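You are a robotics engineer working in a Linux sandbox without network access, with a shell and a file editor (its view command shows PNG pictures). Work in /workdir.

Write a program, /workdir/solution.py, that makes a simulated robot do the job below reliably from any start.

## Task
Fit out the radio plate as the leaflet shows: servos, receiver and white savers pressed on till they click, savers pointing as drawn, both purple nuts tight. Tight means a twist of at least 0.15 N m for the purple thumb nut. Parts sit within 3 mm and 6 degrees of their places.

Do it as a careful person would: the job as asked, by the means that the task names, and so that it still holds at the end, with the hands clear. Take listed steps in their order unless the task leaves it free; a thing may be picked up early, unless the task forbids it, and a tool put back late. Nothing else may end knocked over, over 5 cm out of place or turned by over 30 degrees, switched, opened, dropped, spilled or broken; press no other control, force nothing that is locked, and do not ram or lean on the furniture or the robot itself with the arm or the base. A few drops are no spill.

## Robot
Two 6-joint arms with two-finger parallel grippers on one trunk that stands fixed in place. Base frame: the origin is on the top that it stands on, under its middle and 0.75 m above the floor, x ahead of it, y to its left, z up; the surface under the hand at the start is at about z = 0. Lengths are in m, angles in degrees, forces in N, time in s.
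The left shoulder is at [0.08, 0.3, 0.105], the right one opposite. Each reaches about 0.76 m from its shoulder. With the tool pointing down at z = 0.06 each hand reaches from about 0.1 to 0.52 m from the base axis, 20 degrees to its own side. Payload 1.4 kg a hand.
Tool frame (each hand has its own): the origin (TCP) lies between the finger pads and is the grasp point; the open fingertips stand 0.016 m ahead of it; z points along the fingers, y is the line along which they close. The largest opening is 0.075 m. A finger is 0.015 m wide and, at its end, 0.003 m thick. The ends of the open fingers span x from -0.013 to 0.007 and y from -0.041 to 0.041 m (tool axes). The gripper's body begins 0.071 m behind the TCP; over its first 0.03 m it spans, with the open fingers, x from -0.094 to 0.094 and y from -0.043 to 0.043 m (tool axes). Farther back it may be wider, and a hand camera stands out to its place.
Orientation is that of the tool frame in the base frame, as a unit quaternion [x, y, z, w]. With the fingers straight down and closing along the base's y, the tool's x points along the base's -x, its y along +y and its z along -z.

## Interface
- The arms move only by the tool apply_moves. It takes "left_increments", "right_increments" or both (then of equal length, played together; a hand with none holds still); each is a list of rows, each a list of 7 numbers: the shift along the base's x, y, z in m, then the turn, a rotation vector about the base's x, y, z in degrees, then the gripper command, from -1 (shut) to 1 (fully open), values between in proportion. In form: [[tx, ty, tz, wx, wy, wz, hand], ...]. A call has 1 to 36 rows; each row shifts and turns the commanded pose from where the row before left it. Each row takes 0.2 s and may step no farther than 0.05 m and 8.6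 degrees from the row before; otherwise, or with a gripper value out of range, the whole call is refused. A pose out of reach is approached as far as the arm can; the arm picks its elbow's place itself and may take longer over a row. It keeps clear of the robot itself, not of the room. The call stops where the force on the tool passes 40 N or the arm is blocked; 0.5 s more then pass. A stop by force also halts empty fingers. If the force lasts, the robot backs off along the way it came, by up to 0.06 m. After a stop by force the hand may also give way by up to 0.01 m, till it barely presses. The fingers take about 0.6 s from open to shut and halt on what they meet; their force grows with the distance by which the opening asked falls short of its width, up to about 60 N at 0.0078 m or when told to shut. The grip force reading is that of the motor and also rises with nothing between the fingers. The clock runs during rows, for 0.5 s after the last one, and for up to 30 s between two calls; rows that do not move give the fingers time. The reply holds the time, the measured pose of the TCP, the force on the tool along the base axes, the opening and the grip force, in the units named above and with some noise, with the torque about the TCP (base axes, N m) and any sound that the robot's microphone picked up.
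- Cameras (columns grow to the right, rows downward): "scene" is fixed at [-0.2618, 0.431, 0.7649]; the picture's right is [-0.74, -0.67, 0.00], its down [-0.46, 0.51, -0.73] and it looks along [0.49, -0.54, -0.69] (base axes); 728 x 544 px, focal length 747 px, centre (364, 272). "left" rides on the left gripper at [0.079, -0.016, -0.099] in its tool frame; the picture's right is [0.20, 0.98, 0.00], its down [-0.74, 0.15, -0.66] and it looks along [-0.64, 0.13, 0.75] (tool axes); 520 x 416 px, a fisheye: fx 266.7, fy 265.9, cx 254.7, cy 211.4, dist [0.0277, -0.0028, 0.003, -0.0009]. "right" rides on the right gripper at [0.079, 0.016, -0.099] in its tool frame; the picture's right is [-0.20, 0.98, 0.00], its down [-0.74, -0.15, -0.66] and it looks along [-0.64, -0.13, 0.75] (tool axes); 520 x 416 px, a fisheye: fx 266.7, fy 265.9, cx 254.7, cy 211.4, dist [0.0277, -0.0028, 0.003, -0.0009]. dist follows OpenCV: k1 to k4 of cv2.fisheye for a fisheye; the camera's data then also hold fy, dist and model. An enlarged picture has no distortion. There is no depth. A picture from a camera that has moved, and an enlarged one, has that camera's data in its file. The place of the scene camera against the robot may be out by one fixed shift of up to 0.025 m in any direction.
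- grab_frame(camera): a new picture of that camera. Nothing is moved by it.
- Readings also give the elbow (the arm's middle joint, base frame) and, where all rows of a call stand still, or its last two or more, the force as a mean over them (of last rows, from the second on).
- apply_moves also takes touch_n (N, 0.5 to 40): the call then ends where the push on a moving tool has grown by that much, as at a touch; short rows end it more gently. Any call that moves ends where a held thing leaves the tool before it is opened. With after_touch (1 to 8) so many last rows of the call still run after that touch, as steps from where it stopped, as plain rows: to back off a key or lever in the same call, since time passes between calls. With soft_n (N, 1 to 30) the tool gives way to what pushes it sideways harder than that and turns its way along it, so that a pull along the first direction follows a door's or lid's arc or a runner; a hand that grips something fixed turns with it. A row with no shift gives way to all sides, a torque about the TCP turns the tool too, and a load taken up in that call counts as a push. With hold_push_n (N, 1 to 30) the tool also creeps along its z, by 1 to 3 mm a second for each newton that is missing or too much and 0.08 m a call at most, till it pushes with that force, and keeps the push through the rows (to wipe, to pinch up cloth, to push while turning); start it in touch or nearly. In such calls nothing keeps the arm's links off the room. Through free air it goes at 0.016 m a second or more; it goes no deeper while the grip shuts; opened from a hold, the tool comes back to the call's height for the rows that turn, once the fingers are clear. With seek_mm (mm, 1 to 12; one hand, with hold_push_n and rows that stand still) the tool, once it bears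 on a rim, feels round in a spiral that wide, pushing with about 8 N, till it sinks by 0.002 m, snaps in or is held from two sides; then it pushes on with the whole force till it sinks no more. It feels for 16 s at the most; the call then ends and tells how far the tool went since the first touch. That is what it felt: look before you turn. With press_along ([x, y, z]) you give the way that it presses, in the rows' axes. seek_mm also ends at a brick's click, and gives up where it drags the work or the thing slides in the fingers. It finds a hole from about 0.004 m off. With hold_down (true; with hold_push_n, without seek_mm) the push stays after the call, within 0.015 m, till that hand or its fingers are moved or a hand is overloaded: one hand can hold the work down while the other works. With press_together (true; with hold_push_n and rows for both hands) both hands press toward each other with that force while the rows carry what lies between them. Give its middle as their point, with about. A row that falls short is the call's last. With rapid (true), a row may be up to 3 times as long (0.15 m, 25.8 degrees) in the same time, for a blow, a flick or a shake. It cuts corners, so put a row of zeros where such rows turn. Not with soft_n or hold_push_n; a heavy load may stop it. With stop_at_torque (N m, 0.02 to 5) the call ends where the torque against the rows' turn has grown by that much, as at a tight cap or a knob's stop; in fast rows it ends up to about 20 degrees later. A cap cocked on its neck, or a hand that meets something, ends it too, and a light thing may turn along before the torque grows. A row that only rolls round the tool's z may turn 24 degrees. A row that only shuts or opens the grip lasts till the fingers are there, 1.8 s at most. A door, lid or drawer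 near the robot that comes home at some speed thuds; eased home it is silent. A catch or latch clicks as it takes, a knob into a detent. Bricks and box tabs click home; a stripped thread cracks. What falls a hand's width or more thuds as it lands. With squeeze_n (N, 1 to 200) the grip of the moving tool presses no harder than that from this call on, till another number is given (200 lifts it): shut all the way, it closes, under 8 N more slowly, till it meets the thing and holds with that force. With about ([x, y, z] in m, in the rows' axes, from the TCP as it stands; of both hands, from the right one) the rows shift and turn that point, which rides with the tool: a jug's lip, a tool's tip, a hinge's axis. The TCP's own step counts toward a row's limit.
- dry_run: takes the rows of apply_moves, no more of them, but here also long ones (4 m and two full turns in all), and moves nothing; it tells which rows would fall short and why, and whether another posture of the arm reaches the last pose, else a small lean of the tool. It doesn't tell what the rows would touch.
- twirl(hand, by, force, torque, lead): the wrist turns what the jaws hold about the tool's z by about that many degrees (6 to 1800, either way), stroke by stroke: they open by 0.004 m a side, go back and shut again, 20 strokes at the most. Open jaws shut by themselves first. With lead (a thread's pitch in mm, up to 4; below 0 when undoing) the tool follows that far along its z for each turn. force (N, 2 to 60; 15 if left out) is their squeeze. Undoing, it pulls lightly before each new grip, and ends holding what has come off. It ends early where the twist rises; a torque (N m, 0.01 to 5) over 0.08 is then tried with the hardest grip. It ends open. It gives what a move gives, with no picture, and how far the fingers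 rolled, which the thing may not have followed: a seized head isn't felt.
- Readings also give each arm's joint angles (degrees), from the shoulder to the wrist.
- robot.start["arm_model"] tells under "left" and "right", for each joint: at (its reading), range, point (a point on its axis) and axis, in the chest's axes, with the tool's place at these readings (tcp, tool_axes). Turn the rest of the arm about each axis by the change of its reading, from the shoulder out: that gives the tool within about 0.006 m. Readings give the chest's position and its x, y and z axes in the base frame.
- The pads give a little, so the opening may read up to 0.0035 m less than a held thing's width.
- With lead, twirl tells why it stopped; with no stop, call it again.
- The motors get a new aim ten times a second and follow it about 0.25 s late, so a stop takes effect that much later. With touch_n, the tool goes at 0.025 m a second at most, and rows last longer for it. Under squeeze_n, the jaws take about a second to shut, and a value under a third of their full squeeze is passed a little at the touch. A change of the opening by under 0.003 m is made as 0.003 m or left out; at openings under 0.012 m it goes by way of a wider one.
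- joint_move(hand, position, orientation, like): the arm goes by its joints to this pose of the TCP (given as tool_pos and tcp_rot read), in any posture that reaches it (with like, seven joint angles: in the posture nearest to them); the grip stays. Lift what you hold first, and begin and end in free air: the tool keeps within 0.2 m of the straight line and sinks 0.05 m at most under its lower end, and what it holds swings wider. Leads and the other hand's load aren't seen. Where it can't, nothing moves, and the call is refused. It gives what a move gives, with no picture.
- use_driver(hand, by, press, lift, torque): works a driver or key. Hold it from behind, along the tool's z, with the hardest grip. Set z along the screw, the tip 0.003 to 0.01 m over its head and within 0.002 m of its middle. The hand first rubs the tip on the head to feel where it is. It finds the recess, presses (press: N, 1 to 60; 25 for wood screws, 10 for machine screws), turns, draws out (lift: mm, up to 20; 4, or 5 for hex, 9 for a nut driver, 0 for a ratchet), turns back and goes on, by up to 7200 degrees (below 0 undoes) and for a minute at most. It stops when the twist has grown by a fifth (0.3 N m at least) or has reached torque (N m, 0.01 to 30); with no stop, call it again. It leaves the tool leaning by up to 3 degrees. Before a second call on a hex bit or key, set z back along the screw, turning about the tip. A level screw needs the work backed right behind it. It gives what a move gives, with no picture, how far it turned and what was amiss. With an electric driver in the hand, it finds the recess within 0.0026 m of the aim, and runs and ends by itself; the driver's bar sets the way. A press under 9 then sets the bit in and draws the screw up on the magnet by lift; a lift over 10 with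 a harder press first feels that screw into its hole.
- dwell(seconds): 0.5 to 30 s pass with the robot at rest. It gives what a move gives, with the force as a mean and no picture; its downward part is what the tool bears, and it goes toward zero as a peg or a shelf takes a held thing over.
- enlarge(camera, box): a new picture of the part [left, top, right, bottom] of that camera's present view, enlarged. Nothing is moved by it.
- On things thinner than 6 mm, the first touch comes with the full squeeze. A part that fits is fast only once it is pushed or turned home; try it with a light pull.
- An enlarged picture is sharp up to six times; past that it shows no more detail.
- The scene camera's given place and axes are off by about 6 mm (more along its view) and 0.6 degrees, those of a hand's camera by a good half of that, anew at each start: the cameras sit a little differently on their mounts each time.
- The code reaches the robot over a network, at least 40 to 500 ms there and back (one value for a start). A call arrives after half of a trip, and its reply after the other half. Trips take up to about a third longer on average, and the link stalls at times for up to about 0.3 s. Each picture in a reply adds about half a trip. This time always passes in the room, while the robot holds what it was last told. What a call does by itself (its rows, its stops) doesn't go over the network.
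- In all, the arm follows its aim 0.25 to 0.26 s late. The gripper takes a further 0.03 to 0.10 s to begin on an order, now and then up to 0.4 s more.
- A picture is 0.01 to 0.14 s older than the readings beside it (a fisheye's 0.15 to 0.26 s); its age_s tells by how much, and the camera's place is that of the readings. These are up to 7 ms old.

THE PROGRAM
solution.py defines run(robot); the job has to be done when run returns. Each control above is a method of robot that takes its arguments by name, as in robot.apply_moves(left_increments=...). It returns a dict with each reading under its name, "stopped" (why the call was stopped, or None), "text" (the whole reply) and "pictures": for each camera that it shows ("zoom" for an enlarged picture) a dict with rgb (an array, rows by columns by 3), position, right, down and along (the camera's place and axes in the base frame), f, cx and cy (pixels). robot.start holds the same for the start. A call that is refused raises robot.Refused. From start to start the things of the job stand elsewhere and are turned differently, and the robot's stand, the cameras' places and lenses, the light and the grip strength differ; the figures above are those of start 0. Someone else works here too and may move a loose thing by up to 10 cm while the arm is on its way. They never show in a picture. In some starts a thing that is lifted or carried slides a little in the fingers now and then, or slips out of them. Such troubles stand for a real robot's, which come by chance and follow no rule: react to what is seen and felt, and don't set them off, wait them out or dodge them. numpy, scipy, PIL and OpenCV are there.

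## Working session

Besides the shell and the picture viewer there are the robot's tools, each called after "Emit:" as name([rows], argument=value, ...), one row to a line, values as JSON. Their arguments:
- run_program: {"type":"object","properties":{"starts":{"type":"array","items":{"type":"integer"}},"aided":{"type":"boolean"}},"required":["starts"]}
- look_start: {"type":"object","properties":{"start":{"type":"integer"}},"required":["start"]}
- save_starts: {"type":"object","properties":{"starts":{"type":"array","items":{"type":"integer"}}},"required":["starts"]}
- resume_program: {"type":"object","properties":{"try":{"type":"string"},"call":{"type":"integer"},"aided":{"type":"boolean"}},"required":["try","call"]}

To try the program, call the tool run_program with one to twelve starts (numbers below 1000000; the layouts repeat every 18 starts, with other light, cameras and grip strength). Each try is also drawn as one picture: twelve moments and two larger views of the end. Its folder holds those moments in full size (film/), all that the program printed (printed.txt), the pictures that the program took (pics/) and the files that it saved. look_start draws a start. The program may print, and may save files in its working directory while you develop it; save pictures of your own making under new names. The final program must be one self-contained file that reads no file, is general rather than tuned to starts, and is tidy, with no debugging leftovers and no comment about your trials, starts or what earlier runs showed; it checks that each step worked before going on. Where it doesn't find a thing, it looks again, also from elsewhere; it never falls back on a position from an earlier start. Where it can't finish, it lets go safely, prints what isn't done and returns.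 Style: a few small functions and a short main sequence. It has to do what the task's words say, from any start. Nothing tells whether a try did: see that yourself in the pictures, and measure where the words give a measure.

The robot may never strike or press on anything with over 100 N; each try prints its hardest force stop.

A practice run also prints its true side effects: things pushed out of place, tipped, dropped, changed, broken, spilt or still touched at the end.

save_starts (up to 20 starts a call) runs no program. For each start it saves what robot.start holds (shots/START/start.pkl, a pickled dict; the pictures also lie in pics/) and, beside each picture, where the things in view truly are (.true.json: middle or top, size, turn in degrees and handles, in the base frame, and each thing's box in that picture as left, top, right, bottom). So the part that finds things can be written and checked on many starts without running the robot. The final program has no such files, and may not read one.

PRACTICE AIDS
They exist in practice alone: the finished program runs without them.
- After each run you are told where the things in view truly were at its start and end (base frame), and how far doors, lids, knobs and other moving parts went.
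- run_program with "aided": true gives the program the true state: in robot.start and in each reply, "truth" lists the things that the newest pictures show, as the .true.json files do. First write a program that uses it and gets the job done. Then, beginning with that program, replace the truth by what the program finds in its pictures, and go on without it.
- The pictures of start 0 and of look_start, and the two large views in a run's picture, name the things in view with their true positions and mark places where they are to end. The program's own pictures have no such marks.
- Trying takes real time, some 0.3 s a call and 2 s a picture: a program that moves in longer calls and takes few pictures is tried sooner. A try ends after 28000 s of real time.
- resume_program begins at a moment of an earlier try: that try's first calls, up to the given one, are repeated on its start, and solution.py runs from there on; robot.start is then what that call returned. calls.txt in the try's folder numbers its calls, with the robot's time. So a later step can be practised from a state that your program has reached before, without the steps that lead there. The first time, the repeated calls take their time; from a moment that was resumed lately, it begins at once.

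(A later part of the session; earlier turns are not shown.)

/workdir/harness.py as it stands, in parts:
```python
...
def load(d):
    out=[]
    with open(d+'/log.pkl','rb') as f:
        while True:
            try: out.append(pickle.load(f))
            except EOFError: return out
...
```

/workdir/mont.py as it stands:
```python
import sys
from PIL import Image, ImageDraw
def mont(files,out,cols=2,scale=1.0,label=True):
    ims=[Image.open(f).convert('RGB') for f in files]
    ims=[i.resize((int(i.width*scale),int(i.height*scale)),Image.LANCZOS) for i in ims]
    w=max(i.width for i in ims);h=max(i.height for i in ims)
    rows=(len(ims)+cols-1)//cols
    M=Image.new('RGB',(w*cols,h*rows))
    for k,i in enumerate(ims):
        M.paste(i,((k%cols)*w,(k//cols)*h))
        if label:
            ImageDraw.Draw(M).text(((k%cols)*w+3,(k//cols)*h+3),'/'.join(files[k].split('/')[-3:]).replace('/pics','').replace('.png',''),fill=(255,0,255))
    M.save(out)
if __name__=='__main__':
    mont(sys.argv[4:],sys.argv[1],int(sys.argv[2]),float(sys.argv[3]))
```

Emit:
run_program(starts=[424,425,426,427,428,429,430,431,433,437,440,441], aided=true)

```text
start 424: the program ran to its end; ended at 1571 s after 691 calls; force stops 0; side effects: none; picture: runs/069_start424/film.png
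truly, at the start (base frame, m): radio plate middle [0.204, -0.16, 0.045], turned 8.0 degrees; orange battery pack middle [0.186, -0.293, 0.015], turned 47.0 degrees; yellow battery bar middle [0.288, -0.328, 0.004], turned -81.0 degrees; blue servo middle [0.266, 0.081, 0.01], turned -37.0 degrees; white servo saver middle [0.45, -0.173, 0.006], turned -172.0 degrees; red servo middle [0.37, 0.096, 0.01], turned -111.0 degrees; white servo saver middle [0.337, -0.124, 0.006], turned 10.0 degrees; green receiver middle [0.291, -0.045, 0.009], turned 0.0 degrees; purple thumb nut middle [0.397, -0.19, 0.008], turned -174.0 degrees; purple thumb nut middle [0.342, -0.248, 0.008], turned -151.0 degrees; intake trumpet middle [0.409, 0.273, 0.021], turned -90.0 degrees; intake trumpet middle [0.405, 0.325, 0.021], turned -90.0 degrees; intake trumpet middle [0.405, 0.221, 0.021], turned -90.0 degrees; brass thumb nut middle [0.47, 0.31, 0.008], turned -90.0 degrees; cylinder head middle [0.324, 0.25, 0.017], turned -90.0 degrees; brass thumb nut middle [0.47, 0.245, 0.008], turned -90.0 degrees
truly, at the end (base frame, m): radio plate middle [0.203, -0.16, 0.045], turned 8.0 degrees; orange battery pack middle [0.269, -0.152, 0.057], turned -172.0 degrees; yellow battery bar middle [0.269, -0.152, 0.076], turned 8.0 degrees; blue servo middle [0.13, -0.17, 0.038], turned 7.0 degrees; white servo saver middle [0.176, -0.183, 0.062], turned 7.0 degrees; red servo middle [0.174, -0.164, 0.038], turned 7.0 degrees; white servo saver middle [0.133, -0.188, 0.062], turned 8.0 degrees; green receiver middle [0.217, -0.158, 0.052], turned 8.0 degrees; purple thumb nut middle [0.264, -0.117, 0.087], turned -88.0 degrees; purple thumb nut middle [0.274, -0.186, 0.087], turned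 -52.0 degrees
Setback with the steering servo: it is not in the fingers as it should be.
The radio plate is fitted out.

start 425: the program ran to its end; ended at 1917 s after 759 calls; force stops 0; side effects: none; picture: runs/069_start425/film.png
truly, at the start (base frame, m): radio plate middle [0.254, -0.073, 0.045], turned -94.0 degrees; orange battery pack middle [0.352, -0.278, 0.015], turned 15.0 degrees; yellow battery bar middle [0.181, -0.223, 0.004], turned -60.0 degrees; blue servo middle [0.225, 0.177, 0.01], turned -145.0 degrees; white servo saver middle [0.163, -0.021, 0.006], turned 148.0 degrees; red servo middle [0.382, -0.015, 0.01], turned 115.0 degrees; white servo saver middle [0.397, 0.045, 0.006], turned -74.0 degrees; green receiver middle [0.463, 0.214, 0.009], turned -150.0 degrees; purple thumb nut middle [0.285, -0.225, 0.008], turned 158.0 degrees; purple thumb nut middle [0.405, -0.089, 0.008], turned 50.0 degrees; intake trumpet middle [0.355, 0.271, 0.021], turned -90.0 degrees; intake trumpet middle [0.359, 0.323, 0.021], turned -90.0 degrees; brass thumb nut middle [0.42, 0.295, 0.008], turned -90.0 degrees; intake trumpet middle [0.359, 0.219, 0.021], turned -90.0 degrees; brass thumb nut middle [0.42, 0.36, 0.008], turned -90.0 degrees; intake trumpet middle [0.355, 0.375, 0.021], turned -90.0 degrees
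truly, at the end (base frame, m): radio plate middle [0.254, -0.073, 0.045], turned -94.0 degrees; orange battery pack middle [0.249, -0.139, 0.057], turned -94.0 degrees; yellow battery bar middle [0.249, -0.139, 0.076], turned -95.0 degrees; blue servo middle [0.26, 0.0, 0.038], turned -94.0 degrees; white servo saver middle [0.238, -0.042, 0.062], turned -94.0 degrees; red servo middle [0.256, -0.043, 0.038], turned -94.0 degrees; white servo saver middle [0.241, 0.002, 0.062], turned -94.0 degrees; green receiver middle [0.253, -0.087, 0.052], turned -94.0 degrees; purple thumb nut middle [0.215, -0.137, 0.087], turned -63.0 degrees; purple thumb nut middle [0.284, -0.142, 0.087], turned -141.0 degrees
Setback with the steering saver: it is not in the fingers as it should be.
Setback with the steering saver: it does not lie as it did.
The radio plate is fitted out.

start 426: the program ran to its end; ended at 1519 s after 660 calls; force stops 0; side effects: none; picture: runs/069_start426/film.png
truly, at the start (base frame, m): radio plate middle [0.187, -0.089, 0.045], turned -114.0 degrees; orange battery pack middle [0.329, -0.06, 0.015], turned 92.0 degrees; yellow battery bar middle [0.343, -0.348, 0.004], turned -99.0 degrees; blue servo middle [0.325, -0.135, 0.01], turned 28.0 degrees; white servo saver middle [0.42, -0.322, 0.006], turned 78.0 degrees; red servo middle [0.32, 0.078, 0.01], turned 41.0 degrees; white servo saver middle [0.182, 0.067, 0.006], turned -138.0 degrees; green receiver middle [0.36, -0.235, 0.009], turned 0.0 degrees; purple thumb nut middle [0.338, 0.006, 0.008], turned 51.0 degrees; purple thumb nut middle [0.489, -0.354, 0.008], turned 131.0 degrees; intake trumpet middle [0.409, 0.273, 0.021], turned -90.0 degrees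; intake trumpet middle [0.405, 0.325, 0.021], turned -90.0 degrees; intake trumpet middle [0.405, 0.221, 0.021], turned -90.0 degrees; brass thumb nut middle [0.47, 0.31, 0.008], turned -90.0 degrees; cylinder head middle [0.324, 0.25, 0.017], turned -90.0 degrees; brass thumb nut middle [0.47, 0.245, 0.008], turned -90.0 degrees
truly, at the end (base frame, m): radio plate middle [0.186, -0.089, 0.045], turned -115.0 degrees; orange battery pack middle [0.158, -0.148, 0.057], turned 65.0 degrees; yellow battery bar middle [0.158, -0.149, 0.076], turned -115.0 degrees; blue servo middle [0.217, -0.022, 0.038], turned -116.0 degrees; white servo saver middle [0.182, -0.054, 0.062], turned -115.0 degrees; red servo middle [0.198, -0.062, 0.038], turned -115.0 degrees; white servo saver middle [0.2, -0.014, 0.062], turned -115.0 degrees; green receiver middle [0.18, -0.102, 0.052], turned -115.0 degrees; purple thumb nut middle [0.19, -0.163, 0.087], turned -180.0 degrees; purple thumb nut middle [0.126, -0.134, 0.087], turned -115.0 degrees
The radio plate is fitted out.

start 427: the program ran to its end; ended at 1931 s after 910 calls; force stops 0; side effects: none; picture: runs/069_start427/film.png
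truly, at the start (base frame, m): radio plate middle [0.183, -0.081, 0.045], turned -175.0 degrees; orange battery pack middle [0.412, -0.244, 0.015], turned -64.0 degrees; yellow battery bar middle [0.437, -0.307, 0.004], turned -102.0 degrees; blue servo middle [0.494, -0.035, 0.01], turned -65.0 degrees; white servo saver middle [0.282, -0.266, 0.006], turned -49.0 degrees; red servo middle [0.379, 0.055, 0.01], turned -75.0 degrees; white servo saver middle [0.345, -0.059, 0.006], turned 172.0 degrees; green receiver middle [0.472, -0.182, 0.009], turned 110.0 degrees; purple thumb nut middle [0.497, -0.254, 0.008], turned 112.0 degrees; purple thumb nut middle [0.347, -0.175, 0.008], turned -1.0 degrees; intake trumpet middle [0.409, 0.273, 0.021], turned -90.0 degrees; intake trumpet middle [0.405, 0.325, 0.021], turned -90.0 degrees; intake trumpet middle [0.405, 0.221, 0.021], turned -90.0 degrees; brass thumb nut middle [0.47, 0.31, 0.008], turned -90.0 degrees; cylinder head middle [0.324, 0.25, 0.017], turned -90.0 degrees; brass thumb nut middle [0.47, 0.245, 0.008], turned -90.0 degrees
truly, at the end (base frame, m): radio plate middle [0.182, -0.08, 0.045], turned -175.0 degrees; orange battery pack middle [0.117, -0.086, 0.057], turned 5.0 degrees; yellow battery bar middle [0.117, -0.086, 0.076], turned 5.0 degrees; blue servo middle [0.256, -0.074, 0.038], turned -175.0 degrees; white servo saver middle [0.211, -0.06, 0.062], turned -175.0 degrees; red servo middle [0.212, -0.078, 0.038], turned -176.0 degrees; white servo saver middle [0.254, -0.056, 0.062], turned -176.0 degrees; green receiver middle [0.168, -0.082, 0.052], turned -175.0 degrees; purple thumb nut middle [0.113, -0.051, 0.087], turned 68.0 degrees; purple thumb nut middle [0.119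, -0.121, 0.087], turned 62.0 degrees
Setback with the first nut: something is in the way.
The radio plate is fitted out.

start 428: the program ran to its end; ended at 1946 s after 834 calls; force stops 0; side effects: none; picture: runs/069_start428/film.png
truly, at the start (base frame, m): radio plate middle [0.316, -0.188, 0.045], turned -81.0 degrees; orange battery pack middle [0.17, -0.206, 0.015], turned 44.0 degrees; yellow battery bar middle [0.33, -0.356, 0.004], turned -77.0 degrees; blue servo middle [0.479, -0.212, 0.01], turned -177.0 degrees; white servo saver middle [0.505, -0.069, 0.006], turned 107.0 degrees; red servo middle [0.434, -0.008, 0.01], turned -138.0 degrees; white servo saver middle [0.337, 0.053, 0.006], turned 18.0 degrees; green receiver middle [0.337, -0.032, 0.009], turned -82.0 degrees; purple thumb nut middle [0.408, -0.409, 0.008], turned 96.0 degrees; purple thumb nut middle [0.429, -0.299, 0.008], turned 96.0 degrees; intake trumpet middle [0.405, 0.275, 0.021], turned -90.0 degrees; intake trumpet middle [0.409, 0.223, 0.021], turned -90.0 degrees; brass thumb nut middle [0.47, 0.26, 0.008], turned -90.0 degrees; intake trumpet middle [0.405, 0.171, 0.021], turned -90.0 degrees; cylinder head middle [0.324, 0.2, 0.017], turned -90.0 degrees; brass thumb nut middle [0.47, 0.195, 0.008], turned -90.0 degrees
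truly, at the end (base frame, m): radio plate middle [0.316, -0.188, 0.045], turned -81.0 degrees; orange battery pack middle [0.325, -0.253, 0.057], turned 99.0 degrees; yellow battery bar middle [0.325, -0.254, 0.076], turned -82.0 degrees; blue servo middle [0.304, -0.115, 0.038], turned -82.0 degrees; white servo saver middle [0.293, -0.161, 0.062], turned -81.0 degrees; red servo middle [0.311, -0.159, 0.038], turned -82.0 degrees; white servo saver middle [0.286, -0.118, 0.062], turned -81.0 degrees; green receiver middle [0.318, -0.202, 0.052], turned -81.0 degrees; purple thumb nut middle [0.36, -0.248, 0.087], turned 8.0 degrees; purple thumb nut middle [0.291, -0.259, 0.087], turned 160.0 degrees
Setback with the speed servo: it does not lie as it did.
Setback with the first nut: something is in the way.
The radio plate is fitted out.

start 429: the program ran to its end; ended at 1605 s after 789 calls; force stops 0; side effects: none; picture: runs/069_start429/film.png
truly, at the start (base frame, m): radio plate middle [0.334, -0.134, 0.045], turned -90.0 degrees; orange battery pack middle [0.142, -0.228, 0.015], turned 155.0 degrees; yellow battery bar middle [0.229, -0.369, 0.004], turned -103.0 degrees; blue servo middle [0.431, 0.076, 0.01], turned 29.0 degrees; white servo saver middle [0.421, -0.271, 0.006], turned 35.0 degrees; red servo middle [0.228, -0.184, 0.01], turned -81.0 degrees; white servo saver middle [0.494, -0.18, 0.006], turned 170.0 degrees; green receiver middle [0.176, 0.001, 0.009], turned 4.0 degrees; purple thumb nut middle [0.436, -0.003, 0.008], turned -59.0 degrees; purple thumb nut middle [0.402, -0.345, 0.008], turned -117.0 degrees; intake trumpet middle [0.409, 0.273, 0.021], turned -90.0 degrees; intake trumpet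 middle [0.405, 0.325, 0.021], turned -90.0 degrees; intake trumpet middle [0.405, 0.221, 0.021], turned -90.0 degrees; brass thumb nut middle [0.47, 0.31, 0.008], turned -90.0 degrees; cylinder head middle [0.324, 0.25, 0.017], turned -90.0 degrees; brass thumb nut middle [0.47, 0.245, 0.008], turned -90.0 degrees
truly, at the end (base frame, m): radio plate middle [0.334, -0.134, 0.045], turned -91.0 degrees; orange battery pack middle [0.333, -0.2, 0.057], turned -91.0 degrees; yellow battery bar middle [0.333, -0.2, 0.076], turned 89.0 degrees; blue servo middle [0.335, -0.06, 0.038], turned -91.0 degrees; white servo saver middle [0.316, -0.104, 0.062], turned -90.0 degrees; red servo middle [0.334, -0.104, 0.038], turned -91.0 degrees; green receiver middle [0.334, -0.148, 0.052], turned -91.0 degrees; purple thumb nut middle [0.368, -0.201, 0.087], turned -24.0 degrees; purple thumb nut middle [0.298, -0.2, 0.087], turned -27.0 degrees
Setback with the battery bar: it does not go home.
Setback with the battery bar: it does not go home.
The radio plate is fitted out.

start 430: the program ran to its end; ended at 2011 s after 893 calls; force stops 0; side effects: none; picture: runs/069_start430/film.png
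truly, at the start (base frame, m): radio plate middle [0.194, -0.059, 0.045], turned -177.0 degrees; orange battery pack middle [0.166, -0.201, 0.015], turned -144.0 degrees; yellow battery bar middle [0.318, -0.276, 0.004], turned -99.0 degrees; blue servo middle [0.239, 0.132, 0.01], turned -56.0 degrees; white servo saver middle [0.329, 0.02, 0.006], turned -110.0 degrees; red servo middle [0.394, 0.064, 0.01], turned 108.0 degrees; white servo saver middle [0.344, -0.063, 0.006], turned 65.0 degrees; green receiver middle [0.336, -0.194, 0.009], turned -84.0 degrees; purple thumb nut middle [0.354, 0.179, 0.008], turned -180.0 degrees; purple thumb nut middle [0.182, -0.284, 0.008], turned 120.0 degrees; intake trumpet middle [0.355, 0.271, 0.021], turned -90.0 degrees; intake trumpet middle [0.359, 0.323, 0.021], turned -90.0 degrees; brass thumb nut middle [0.42, 0.295, 0.008], turned -90.0 degrees; brass thumb nut middle [0.42, 0.36, 0.008], turned -90.0 degrees; intake trumpet middle [0.359, 0.219, 0.021], turned -90.0 degrees; intake trumpet middle [0.355, 0.375, 0.021], turned -90.0 degrees
truly, at the end (base frame, m): radio plate middle [0.193, -0.058, 0.045], turned -178.0 degrees; orange battery pack middle [0.127, -0.061, 0.057], turned 2.0 degrees; yellow battery bar middle [0.128, -0.061, 0.076], turned 2.0 degrees; blue servo middle [0.267, -0.056, 0.038], turned -178.0 degrees; white servo saver middle [0.223, -0.039, 0.062], turned -178.0 degrees; red servo middle [0.223, -0.057, 0.038], turned -178.0 degrees; white servo saver middle [0.267, -0.037, 0.062], turned -179.0 degrees; green receiver middle [0.179, -0.059, 0.052], turned -178.0 degrees; purple thumb nut middle [0.129, -0.096, 0.087], turned 154.0 degrees; purple thumb nut middle [0.126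, -0.026, 0.087], turned -119.0 degrees; intake trumpet middle [0.359, 0.323, 0.021], turned -90.0 degrees; intake trumpet middle [0.355, 0.271, 0.021], turned -90.0 degrees; intake trumpet middle [0.355, 0.375, 0.021], turned -90.0 degrees; intake trumpet middle [0.359, 0.219, 0.021], turned -90.0 degrees; cylinder head middle [0.274, 0.3, 0.017], turned -90.0 degrees
Setback with the speed servo: it is not in the fingers as it should be.
Setback with the second nut: a move was cut short.
Setback with the steering saver: it is not in the fingers as it should be.
The radio plate is fitted out.

start 431: the program ran to its end; ended at 1571 s after 653 calls; force stops 0; side effects: none; picture: runs/069_start431/film.png
truly, at the start (base frame, m): radio plate middle [0.27, -0.19, 0.045], turned -174.0 degrees; orange battery pack middle [0.472, -0.268, 0.015], turned 115.0 degrees; yellow battery bar middle [0.253, -0.351, 0.004], turned -115.0 degrees; blue servo middle [0.426, -0.033, 0.01], turned 11.0 degrees; white servo saver middle [0.298, 0.073, 0.006], turned 1.0 degrees; red servo middle [0.126, 0.086, 0.01], turned -54.0 degrees; white servo saver middle [0.248, 0.103, 0.006], turned -67.0 degrees; green receiver middle [0.412, -0.095, 0.009], turned 121.0 degrees; purple thumb nut middle [0.409, -0.16, 0.008], turned -119.0 degrees; purple thumb nut middle [0.46, -0.327, 0.008], turned -164.0 degrees; intake trumpet middle [0.409, 0.273, 0.021], turned -90.0 degrees; intake trumpet middle [0.405, 0.325, 0.021], turned -90.0 degrees; intake trumpet middle [0.405, 0.221, 0.021], turned -90.0 degrees; brass thumb nut middle [0.47, 0.31, 0.008], turned -90.0 degrees; cylinder head middle [0.324, 0.25, 0.017], turned -90.0 degrees; brass thumb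 nut middle [0.47, 0.245, 0.008], turned -90.0 degrees
truly, at the end (base frame, m): radio plate middle [0.271, -0.189, 0.045], turned -175.0 degrees; orange battery pack middle [0.205, -0.195, 0.057], turned -175.0 degrees; yellow battery bar middle [0.205, -0.195, 0.076], turned 5.0 degrees; blue servo middle [0.344, -0.182, 0.038], turned -175.0 degrees; white servo saver middle [0.299, -0.168, 0.062], turned -175.0 degrees; red servo middle [0.3, -0.186, 0.038], turned -175.0 degrees; white servo saver middle [0.343, -0.164, 0.062], turned -175.0 degrees; green receiver middle [0.257, -0.19, 0.052], turned -175.0 degrees; purple thumb nut middle [0.208, -0.23, 0.087], turned -35.0 degrees; purple thumb nut middle [0.202, -0.16, 0.087], turned -58.0 degrees
The radio plate is fitted out.

start 433: the program ran to its end; ended at 2141 s after 946 calls; force stops 0; side effects: none; picture: runs/069_start433/film.png
truly, at the start (base frame, m): radio plate middle [0.186, 0.058, 0.045], turned -145.0 degrees; orange battery pack middle [0.305, -0.206, 0.015], turned -9.0 degrees; yellow battery bar middle [0.274, -0.328, 0.004], turned -87.0 degrees; blue servo middle [0.272, -0.114, 0.01], turned 117.0 degrees; white servo saver middle [0.215, -0.12, 0.006], turned 1.0 degrees; red servo middle [0.19, -0.215, 0.01], turned 64.0 degrees; white servo saver middle [0.335, -0.097, 0.006], turned -81.0 degrees; green receiver middle [0.367, 0.068, 0.009], turned 122.0 degrees; purple thumb nut middle [0.401, -0.142, 0.008], turned 30.0 degrees; purple thumb nut middle [0.397, -0.221, 0.008], turned 172.0 degrees; intake trumpet middle [0.355, 0.271, 0.021], turned -90.0 degrees; intake trumpet middle [0.359, 0.323, 0.021], turned -90.0 degrees; brass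 thumb nut middle [0.42, 0.295, 0.008], turned -90.0 degrees; intake trumpet middle [0.359, 0.219, 0.021], turned -90.0 degrees; brass thumb nut middle [0.42, 0.36, 0.008], turned -90.0 degrees; intake trumpet middle [0.355, 0.375, 0.021], turned -90.0 degrees
truly, at the end (base frame, m): radio plate middle [0.184, 0.057, 0.045], turned -144.0 degrees; orange battery pack middle [0.131, 0.018, 0.057], turned 36.0 degrees; yellow battery bar middle [0.131, 0.018, 0.076], turned 36.0 degrees; blue servo middle [0.243, 0.101, 0.038], turned -143.0 degrees; white servo saver middle [0.197, 0.09, 0.062], turned -144.0 degrees; red servo middle [0.208, 0.075, 0.038], turned -144.0 degrees; white servo saver middle [0.233, 0.116, 0.062], turned -144.0 degrees; green receiver middle [0.173, 0.049, 0.052], turned -144.0 degrees; purple thumb nut middle [0.151, -0.01, 0.087], turned 90.0 degrees; purple thumb nut middle [0.11, 0.046, 0.087], turned 15.0 degrees
Setback with the second nut: no room to turn it.
Setback with the speed saver: something is in the way.
The radio plate is fitted out.

start 437: the program ran to its end; ended at 401 s after 166 calls; force stops 0; side effects: none; picture: runs/069_start437/film.png
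truly, at the start (base frame, m): radio plate middle [0.36, -0.178, 0.045], turned -7.0 degrees; orange battery pack middle [0.259, 0.005, 0.015], turned 75.0 degrees; yellow battery bar middle [0.269, -0.325, 0.004], turned -80.0 degrees; blue servo middle [0.155, -0.254, 0.01], turned 55.0 degrees; white servo saver middle [0.508, 0.143, 0.006], turned -149.0 degrees; red servo middle [0.164, 0.027, 0.01], turned -117.0 degrees; white servo saver middle [0.269, 0.067, 0.006], turned -15.0 degrees; green receiver middle [0.412, 0.06, 0.009], turned 144.0 degrees; purple thumb nut middle [0.357, -0.321, 0.008], turned 139.0 degrees; purple thumb nut middle [0.381, -0.079, 0.008], turned -14.0 degrees; intake trumpet middle [0.355, 0.271, 0.021], turned -90.0 degrees; intake trumpet middle [0.359, 0.323, 0.021], turned -90.0 degrees; brass thumb nut middle [0.42, 0.295, 0.008], turned -90.0 degrees; intake trumpet middle [0.359, 0.219, 0.021], turned -90.0 degrees; brass thumb nut middle [0.42, 0.36, 0.008], turned -90.0 degrees; intake trumpet middle [0.355, 0.375, 0.021], turned -90.0 degrees
truly, at the end (base frame, m): radio plate middle [0.36, -0.177, 0.045], turned -8.0 degrees; yellow battery bar middle [0.269, -0.325, 0.004], turned -80.0 degrees; blue servo middle [0.244, -0.176, 0.025], turned -4.0 degrees; white servo saver middle [0.508, 0.143, 0.006], turned -149.0 degrees; white servo saver middle [0.269, 0.067, 0.006], turned -15.0 degrees; green receiver middle [0.412, 0.06, 0.009], turned 144.0 degrees; purple thumb nut middle [0.357, -0.321, 0.008], turned 139.0 degrees
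Setback with the steering servo: a move was cut short.
Setback with the steering servo: a move was cut short.
Setback with the steering servo: no way to take it to its place.
Setback with the steering servo: no way to take it to its place.
Setback with the steering servo: no way to take it to its place.
Setback with the steering servo: no way to take it to its place.
Setback with the steering servo: no way to take it to its place.
Setback with the steering servo: no way to take it to its place.
Setback with the steering servo: no way to take it to its place.
Setback with the steering servo: no way to take it to its place.
Setback with the steering servo: no way to take it to its place.
Setback with the steering servo: no way to take it to its place.
Setback with the steering servo: no way to take it to its place.
Setback with the steering servo: no way to take it to its place.
Setback with the steering servo: no way to take it to its place.
Setback with the steering servo: no way to take it to its place.
Setback with the steering servo: no way to take it to its place.
Setback with the steering servo: no way to take it to its place.
Setback with the steering servo: no way to take it to its place.
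Setback with the steering servo: no way to take it to its place.
Not done (too many setbacks): the steering servo, the speed servo, the receiver, the battery, the battery bar, the first nut, the second nut, tightening the nuts, the steering saver, the speed saver.

start 440: the program ran to its end; ended at 2013 s after 789 calls; force stops 0; side effects: none; picture: runs/069_start440/film.png
truly, at the start (base frame, m): radio plate middle [0.348, -0.185, 0.045], turned 82.0 degrees; orange battery pack middle [0.164, -0.349, 0.015], turned -145.0 degrees; yellow battery bar middle [0.188, -0.531, 0.004], turned -100.0 degrees; blue servo middle [0.336, -0.376, 0.01], turned 18.0 degrees; white servo saver middle [0.428, -0.325, 0.006], turned 67.0 degrees; red servo middle [0.461, -0.187, 0.01], turned 59.0 degrees; white servo saver middle [0.245, -0.164, 0.006], turned 92.0 degrees; green receiver middle [0.458, -0.572, 0.009], turned 74.0 degrees; purple thumb nut middle [0.364, -0.588, 0.008], turned -172.0 degrees; purple thumb nut middle [0.481, -0.409, 0.008], turned -31.0 degrees; camshaft middle [0.45, 0.27, 0.019], turned -90.0 degrees; engine crankcase middle [0.345, 0.27, 0.07], turned -90.0 degrees; crankshaft middle [0.487, 0.269, 0.025], turned -90.0 degrees; wooden shaft rest middle [0.47, 0.27, 0.015], turned -90.0 degrees; intake trumpet middle [0.405, 0.125, 0.021], turned -90.0 degrees; brass thumb nut middle [0.47, 0.11, 0.008], turned -90.0 degrees
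truly, at the end (base frame, m): radio plate middle [0.348, -0.185, 0.045], turned 82.0 degrees; orange battery pack middle [0.357, -0.119, 0.057], turned -98.0 degrees; yellow battery bar middle [0.357, -0.119, 0.076], turned -99.0 degrees; blue servo middle [0.337, -0.258, 0.038], turned 82.0 degrees; white servo saver middle [0.355, -0.261, 0.062], turned 82.0 degrees; red servo middle [0.343, -0.214, 0.038], turned 82.0 degrees; white servo saver middle [0.361, -0.217, 0.062], turned 82.0 degrees; green receiver middle [0.35, -0.171, 0.052], turned 82.0 degrees; purple thumb nut middle [0.392, -0.124, 0.087], turned -118.0 degrees; purple thumb nut middle [0.322, -0.114, 0.087], turned -10.0 degrees
Setback with the steering servo: it does not lie as it did.
Setback with the steering servo: a move was cut short.
The radio plate is fitted out.

start 441: the program ran to its end; ended at 1578 s after 699 calls; force stops 0; side effects: none; picture: runs/069_start441/film.png
truly, at the start (base frame, m): radio plate middle [0.321, -0.248, 0.045], turned 177.0 degrees; orange battery pack middle [0.468, -0.401, 0.015], turned -6.0 degrees; yellow battery bar middle [0.364, -0.362, 0.004], turned -114.0 degrees; blue servo middle [0.092, -0.091, 0.01], turned -25.0 degrees; white servo saver middle [0.498, -0.144, 0.006], turned -166.0 degrees; red servo middle [0.504, 0.067, 0.01], turned 0.0 degrees; white servo saver middle [0.414, -0.041, 0.006], turned 81.0 degrees; green receiver middle [0.427, -0.127, 0.009], turned -101.0 degrees; purple thumb nut middle [0.503, -0.274, 0.008], turned -144.0 degrees; purple thumb nut middle [0.397, -0.473, 0.008], turned 168.0 degrees; intake trumpet middle [0.405, 0.225, 0.021], turned -90.0 degrees; camshaft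 middle [0.45, 0.37, 0.019], turned -90.0 degrees; engine crankcase middle [0.345, 0.37, 0.07], turned -90.0 degrees; crankshaft middle [0.487, 0.369, 0.025], turned -90.0 degrees; brass thumb nut middle [0.47, 0.21, 0.008], turned -90.0 degrees; intake trumpet middle [0.409, 0.173, 0.021], turned -90.0 degrees
truly, at the end (base frame, m): radio plate middle [0.32, -0.247, 0.045], turned 176.0 degrees; orange battery pack middle [0.254, -0.242, 0.057], turned 176.0 degrees; yellow battery bar middle [0.255, -0.242, 0.076], turned -4.0 degrees; blue servo middle [0.394, -0.252, 0.038], turned 176.0 degrees; white servo saver middle [0.351, -0.231, 0.062], turned 176.0 degrees; red servo middle [0.35, -0.249, 0.038], turned 176.0 degrees; white servo saver middle [0.395, -0.234, 0.062], turned 176.0 degrees; green receiver middle [0.306, -0.246, 0.052], turned 176.0 degrees; purple thumb nut middle [0.252, -0.277, 0.087], turned -169.0 degrees; purple thumb nut middle [0.257, -0.208, 0.087], turned -130.0 degrees
Setback with the speed servo: it does not lie as it did.
Setback with the speed servo: it does not lie as it did.
Setback with the speed servo: it is not in the fingers as it should be.
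The radio plate is fitted out.
```

```bash
cd /workdir; grep -v -E "see_plate|identify|OFF" runs/069_start437/log.txt | cut -c1-220 | head -60
```

```text
[0] STEP 1 t 0.0
[3] match_plate score 0.74/491 [ 348.5 -161.7   -6.6] 11.6s
[10] find_mount score 0.62/755 [ 79.8  17.5 -95.2] 9.1s
[55] CHECKPOINT 1
[55] FOUND blue servo [ 0.1  2.4 -0.4] yaw 68
[55] FOUND red servo [0.1 2.9 0.2] yaw 68
[55] FOUND green receiver [ 0.7  1.8 -0.5] yaw 0
[55] FOUND orange battery [ 0.6  5.3 -0.5] yaw 0
[55] FOUND yellow bar [-0.6  1.7 -0.1] yaw 179
[55] FOUND purple nut [ 0.6  1.8 -0.4] yaw 12
[55] FOUND purple nut [-0.7  1.8 -0.5] yaw -126
[55] FOUND white saver [ 0.5  3.1 -0.4] yaw 0
[55] FOUND white saver [ 7.9  7.8 -0.3] yaw 1
[55] STEP 2 t 94.5
[56] PLAN blue servo right 24 [0. 0.] [379.1  11.   10. ]
[58] loose blue servo 0.69 0.68 [ 0.1 -0.1 -0.6  0.3  0.1  0. ]
[58] see_loose score 0.69/283 [ 152.8 -251.8   12.5] 10.3s
[60] lower -4.384992410528435
[61] lower -4.1874348288886
[62] lower -4.1019614706196
[65] see_held score 0.71/297 [-4.1  0.3  3.4 -1.6 -0.3  0.5] 1.6s
[65] too deep -4.9
[66]   >> apply_moves right hand out of reach, approached as far as the arm can: row 8 (row 8: joint 4 at its end (1 is at the shoulder); short by 0.013 m and 3.0 degrees)
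[67] SETBACK a move was cut short
[73] see_held score 0.67/287 [ 0.  -0.   0.  -0.7  0.6 -0.5] 1.7s
[75] set down [-1.4  3.2  6.7  0.9  0.3  0.1] [1.5, -1.6, 3.9]
[79] PLAN blue servo right -45 [0. 0.] [ 160. -120.    0.]
[81] loose blue servo 0.73 0.30 [  -4.6  -10.   -10.6  129.7 -124.    -2.6]
[81] see_loose score 0.73/406 [200.5 165.2  19.3] 9.6s
[84] lower -0.9870113398529439
[87] see_held score 0.68/368 [ 0.6 -0.1  0.4 -0.5 -1.1  0.7] 1.4s
[87] too deep -0.7
[90] see_held score 0.66/368 [ 0.1 -0.2  0.2  0.2  0.4  0.1] 1.2s
[92] set down [-0.6  1.2 -0.5  0.5  0.7 -0.2] [-0.7, 0.3, 4.2]
[96] PLAN blue servo right 0 [0. 0.] None
[98] loose blue servo 0.69 0.69 [ 0. -0. -0. -0.  0. -0.]
[98] see_loose score 0.69/393 [ 160.4 -117.7   23.1] 5.6s
[100] lower 0.09524641959229863
[103] see_held score 0.60/269 [-0.   0.4 -1.  -0.8 -0.6 -0.2] 1.7s
[103] too deep 1.0
[104]   >> apply_moves stopped in row 11 (right hand): the held thing left the tool; the commanded pose is now the measured one
[105] SETBACK a move was cut short
[113] SETBACK no way to take it to its place
[116] SETBACK no way to take it to its place
[119] SETBACK no way to take it to its place
[122] SETBACK no way to take it to its place
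[125] SETBACK no way to take it to its place
[128] SETBACK no way to take it to its place
[131] SETBACK no way to take it to its place
[134] SETBACK no way to take it to its place
[137] SETBACK no way to take it to its place
[140] SETBACK no way to take it to its place
[143] SETBACK no way to take it to its place
[146] SETBACK no way to take it to its place
[149] SETBACK no way to take it to its place
[152] SETBACK no way to take it to its place
[155] SETBACK no way to take it to its place
[158] SETBACK no way to take it to its place
[161] SETBACK no way to take it to its place
[164] SETBACK no way to take it to its place
```

View /workdir/runs/069_start437/film.png

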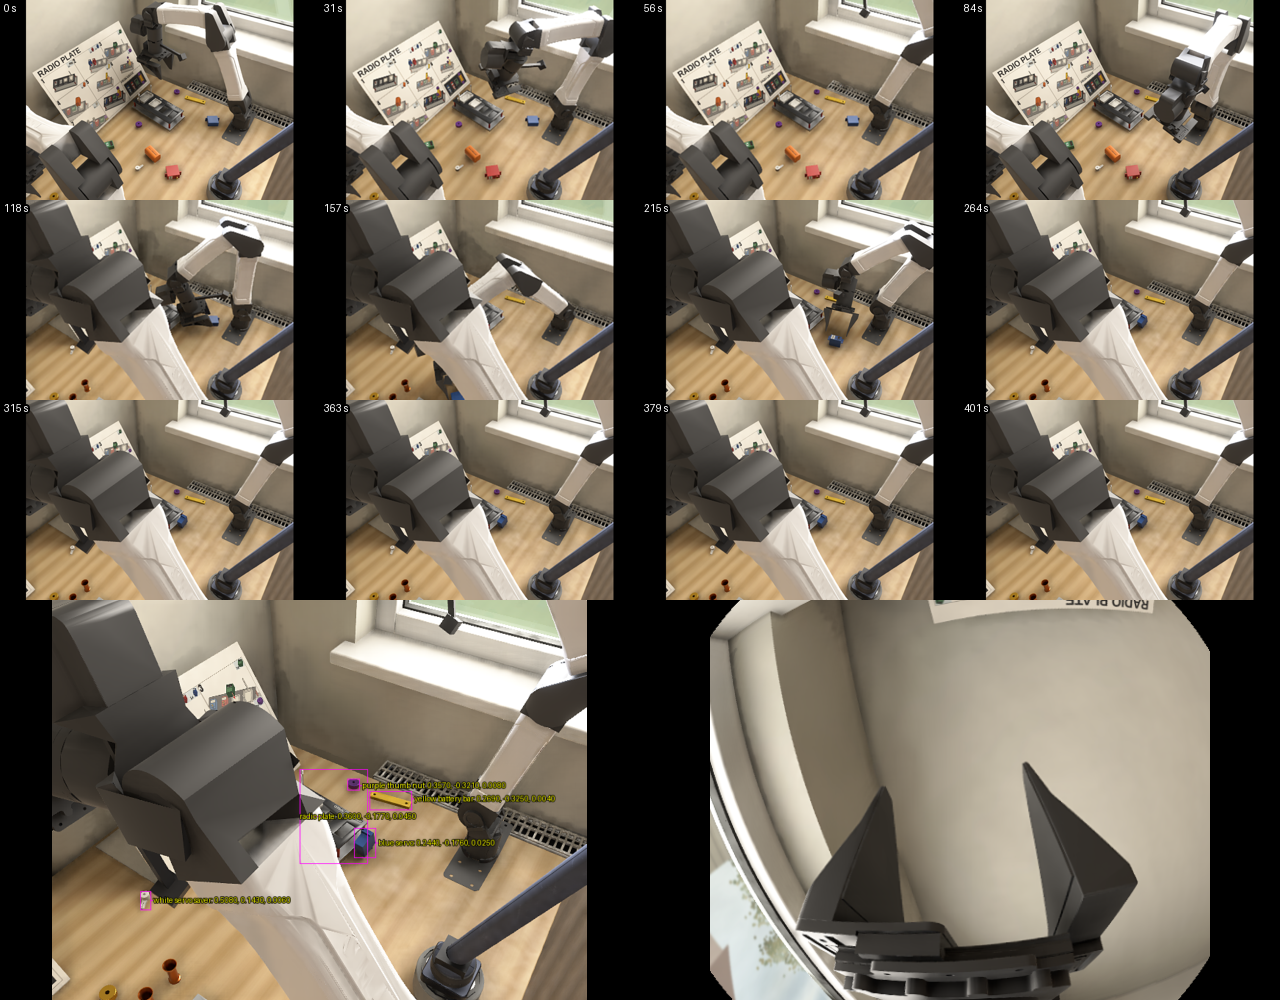

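```bash
cd /workdir && sed -n '/^\[10[3-9]\]/p;/^\[11[0-4]\]/p' runs/069_start437/log.txt | cut -c1-200; ls runs/069_start437/ov | tail -8; ls runs/069_start437/pics | grep -E "^(10[5-9]|11[0-3])"; cat > tmp/t437.py <<'E'
from harness import *
L=load('runs/069_start437')
for n,name,kw,r in L:
    if 103<=n<=113:
        print(n,name,kw.get('camera'),[(t['centre'],t['yaw'],t['tilt']) for t in r.get('truth',[]) if t['name'].startswith('blue')])
E
./py tmp/t437.py
```

```text
[103] see_held score 0.60/269 [-0.   0.4 -1.  -0.8 -0.6 -0.2] 1.7s
[103] too deep 1.0
[104]   >> apply_moves stopped in row 11 (right hand): the held thing left the tool; the commanded pose is now the measured one
[105] SETBACK a move was cut short
[112] identify blue servo [ 160.4 -117.7   23.1] 0.01/319
[113] identify blue servo [ 254.8 -188.3   10. ] 0.69/277
[113] identify score 0.69/277 blue servo 14.7s
[113] SETBACK no way to take it to its place
0065_see_held.jpg
0073_see_held.jpg
0081_see_loose.jpg
0087_see_held.jpg
0090_see_held.jpg
0098_see_loose.jpg
0103_see_held.jpg
0113_identify.jpg
109_zoom.json
109_zoom.png
113_zoom.json
113_zoom.png
103 enlarge right [([0.161, -0.121, 0.052], -75.0, 0)]
104 apply_moves None [([0.244, -0.176, 0.025], -4.0, 74)]
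105 joint_move None [([0.244, -0.176, 0.025], -4.0, 74)]
106 apply_moves None [([0.244, -0.176, 0.025], -4.0, 74)]
107 joint_move None [([0.244, -0.176, 0.025], -4.0, 74)]
108 apply_moves None [([0.244, -0.176, 0.025], -4.0, 74)]
109 apply_moves None [([0.244, -0.176, 0.025], -4.0, 74)]
110 apply_moves None [([0.244, -0.176, 0.025], -4.0, 74)]
111 grab_frame scene [([0.244, -0.176, 0.025], -4.0, 74)]
112 enlarge scene [([0.244, -0.176, 0.025], -4.0, 74)]
113 enlarge scene [([0.244, -0.176, 0.025], -4.0, 74)]
```

```bash
cd /workdir && python3 mont.py tmp/m.png 2 1 runs/069_start437/pics/113_zoom.png runs/069_start437/ov/0113_identify.jpg; for d in runs/069_*; do echo "== $d"; grep -B3 -A1 -E "SETBACK" $d/log.txt | grep -v "no way to take" | cut -c1-190 | grep -v "^--" | head -${N:-16}; done 2>/dev/null | head -150
```

```text
== runs/069_start424
[56] lower 0.23810984043239405
[58]   >> apply_moves stopped in row 9 (right hand): the held thing left the tool; the commanded pose is now the measured one
[60] see_held score 0.26/365 FAILED 1.6s
[60] SETBACK it is not in the fingers as it should be
[66] PLAN blue servo left 40 [0. 0.] [160.  80.   0.]
== runs/069_start425
[670] see_loose score 0.78/227 [391.6  51.9   3.9] 1.4s
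[674] lower 1.6900432728710855
[677] see_held score 0.48/92 FAILED 1.8s
[677] SETBACK it is not in the fingers as it should be
[683] see_held score 0.48/93 FAILED 1.9s
[688] PLAN white saver left 0 [0. 0.] None
[690] loose white saver 0.42 0.75 [-0.1  0.1  0.2 -0.  -0.1 23.7]
[690] see_loose score 0.75/231 FAILED 1.4s
[690] SETBACK it does not lie as it did
[696] PLAN white saver left 0 [0. 0.] None
== runs/069_start426
== runs/069_start427
[323] see_held score 0.62/142 [ 0.   0.   0.  -0.2  0.1  0. ] 2.4s
[324] see_plate score 0.71/217 (array([-0.3,  0.8,  0.3,  0.5,  0.2,  0. ]), array([ 181.8,  -81.6, -174.1]), array([0.5, 0.3, 0.6, 2.3, 0.5, 0.6]), array([10.6, -2.2,  1.6])) 2.3s
[324] OFF purple n [-3.7 -0.8 11.9  0.2 -0.   0.4] F [2.2, -0.1, 1.4] de 0.0
[330] SETBACK something is in the way
[338] see_held score 0.57/140 [-0.   0.  -0.  -0.5 -0.4 -0.1] 1.1s
== runs/069_start428
[153] PLAN red servo left -40 [0. 0.] [180.   0.   0.]
[155] loose red servo 0.17 0.24 [ -8.   24.3  26.7 -86.2 -25.9  -3.1]
[155] see_loose score 0.24/304 FAILED 8.5s
[155] SETBACK it does not lie as it did
[162] identify red servo [ 433.2 -106.7   10. ] 0.74/343
[392] see_held score 0.60/144 [-0.1 -0.   0.1 -0.1 -0.3  0. ] 2.2s
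[393] see_plate score 0.65/192 (array([-0.5,  0.1,  0.3, -0. ,  0.3, -0. ]), array([ 317.4, -185.6,  -81.2]), array([-0.9, -0. , -0.5,  1.9, -0.7, -3. ]), array([ 6.3,  6.3, -1.9])) 2.4s
[393] OFF purple n [-0.3  2.8 15.2  0.5  0.5 -0.1] F [0.6, -1.4, 1.4] de 1.3
[399] SETBACK something is in the way
[406] see_held score 0.58/143 [-0.2  0.1  0.2 -0.3 -0.2  0. ] 1.6s
== runs/069_start429
[277] see_held score 0.65/192 [ 0.1  0.  -0.1 -0.1 -1.2  0. ] 1.5s
[278] see_plate score 0.64/262 (array([ 0.4,  0.1, -1.3,  0.1, -0.1,  0. ]), array([ 335.7, -130.9,  -90.7]), array([-1. , -0.3, -0.5, -1.2, -0.2, -0.3]), array([-7.9,  6.9, -1.3])) 1.2s
[278] OFF yellow b [-0.2 -0.7 12.6  2.1  0.3 -0.2] F [2.0, -0.7, 15.4] de 0.0
[279] SETBACK it does not go home
[285] see_held score 0.65/193 [ 2.1  0.2 -1.3 -0.1 -1.  -0.1] 1.6s
[327] see_held score 0.64/192 [ 0.4 -0.  -0.3  0.2 -2.4  0. ] 2.0s
[328] see_plate score 0.64/269 (array([ 0.2,  0. , -1.3, -0.1, -0. ,  0. ]), array([ 335.7, -130.9,  -90.7]), array([-1. , -0.3, -0.5, -1.2, -0.2, -0.3]), array([-7.9,  6.9, -1.1])) 2.5s
[328] OFF yellow b [-0.4  0.5 12.6  2.3  0.3 -0.1] F [3.0, -1.1, 15.9] de 0.0
[329] SETBACK it does not go home
[335] see_held score 0.57/195 [ 1.4  0.4 -0.7  0.1 -0.9 -0.5] 1.4s
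== runs/069_start430
[100] see_loose score 0.84/308 [396.5  66.   12.4] 7.0s
[103] lower -1.1600413946952424
[106] see_held score 0.37/181 FAILED 1.8s
[106] SETBACK it is not in the fingers as it should be
[112] see_held score 0.29/183 FAILED 1.5s
[343] loose purple nut 0.55 0.53 [ 0.8  0.7 -3.4 -0.   0.3 14. ]
[343] see_loose score 0.55/176 [ 179.1 -284.7   10.7] 1.4s
[344]   >> apply_moves right hand out of reach, approached as far as the arm can: row 6 (row 6: the arm would meet the robot's body; short by 0.005 m and 1.0 degrees)
[345] SETBACK a move was cut short
[351] PLAN purple nut right 0 [0. 0.] None
[806] see_loose score 0.76/232 [343.9 -62.3   4.8] 1.4s
[808] lower 0.37154564361216447
[811] see_held score 0.70/89 FAILED 1.7s
[811] SETBACK it is not in the fingers as it should be
[817] see_held score 0.56/94 [-1.4 -0.  -0.2 -0.4 -1.  -1. ] 2.0s
== runs/069_start431
== runs/069_start433
[373] lower -0.9937500783370294
[376] see_held score 0.66/133 [-1.1  0.1  2.5 -0.4  1.4  0. ] 1.3s
[376] too deep -2.5
[376] SETBACK no room to turn it
[383] see_held score 0.62/133 [-0.3  0.   0.3 -0.1 -0.3  0. ] 2.4s
[904] PLAN white saver left 0 [0. 0.] None
[907] loose white saver 0.76 0.75 [ 0.1  0.  -0.2  0.   0.   0. ]
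[907] see_loose score 0.76/229 [ 222.4 -118.3    9.8] 1.3s
[913] SETBACK something is in the way
[919] PLAN white saver left 0 [0. 0.] None
== runs/069_start437
[65] see_held score 0.71/297 [-4.1  0.3  3.4 -1.6 -0.3  0.5] 1.6s
[65] too deep -4.9
[66]   >> apply_moves right hand out of reach, approached as far as the arm can: row 8 (row 8: joint 4 at its end (1 is at the shoulder); short by 0.013 m and 3.0 degrees)
[67] SETBACK a move was cut short
[73] see_held score 0.67/287 [ 0.  -0.   0.  -0.7  0.6 -0.5] 1.7s
[103] see_held score 0.60/269 [-0.   0.4 -1.  -0.8 -0.6 -0.2] 1.7s
[103] too deep 1.0
[104]   >> apply_moves stopped in row 11 (right hand): the held thing left the tool; the commanded pose is now the measured one
[105] SETBACK a move was cut short
[112] identify blue servo [ 160.4 -117.7   23.1] 0.01/319
[113] identify blue servo [ 254.8 -188.3   10. ] 0.69/277
[113] identify score 0.69/277 blue servo 14.7s
[164] STEP 3 t 393.7
== runs/069_start440
[91] PLAN blue servo right 40 [0. 0.] [200. -80.   0.]
[93] loose blue servo 0.71 0.81 [  0.1   0.    0.2   9.5 179.6   0.4]
[93] see_loose score 0.81/376 FAILED 6.6s
[93] SETBACK it does not lie as it did
[99] PLAN blue servo right 40 [0. 0.] [200. -80.   0.]
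[108] see_held score 0.74/294 [-0.5 -0.4  2.6  0.5  1.5 -0.5] 1.3s
[108] too deep -2.3
[109]   >> apply_moves stopped in row 6 (right hand): the held thing left the tool; the commanded pose is now the measured one
[110] SETBACK a move was cut short
[117] identify blue servo [ 328.2 -388.7    8.4] 0.17/270
== runs/069_start441
[113] PLAN red servo right 0 [0. 0.] None
[115] loose red servo 0.19 0.47 [  30.    -7.6   15.1 -109.2   62.3  128.6]
[115] see_loose score 0.47/370 FAILED 7.3s
[115] SETBACK it does not lie as it did
[121] PLAN red servo right -45 [0. 0.] [240.  20.   0.]
[123] loose red servo 0.49 0.85 [-33.1  18.9   0.6   2.5  -1.7 179.8]
[123] see_loose score 0.85/285 FAILED 4.7s
[123] SETBACK it does not lie as it did
[129] PLAN red servo right 0 [0. 0.] [229.   39.1  10. ]
[150] lower 0.5985105632114185
[152]   >> apply_moves stopped in row 7 (right hand): the held thing left the tool; the commanded pose is now the measured one
[154] see_held score 0.24/251 FAILED 1.6s
[154] SETBACK it is not in the fingers as it should be
[160] PLAN red servo right -40 [0. 0.] [240.  20.   0.]
```

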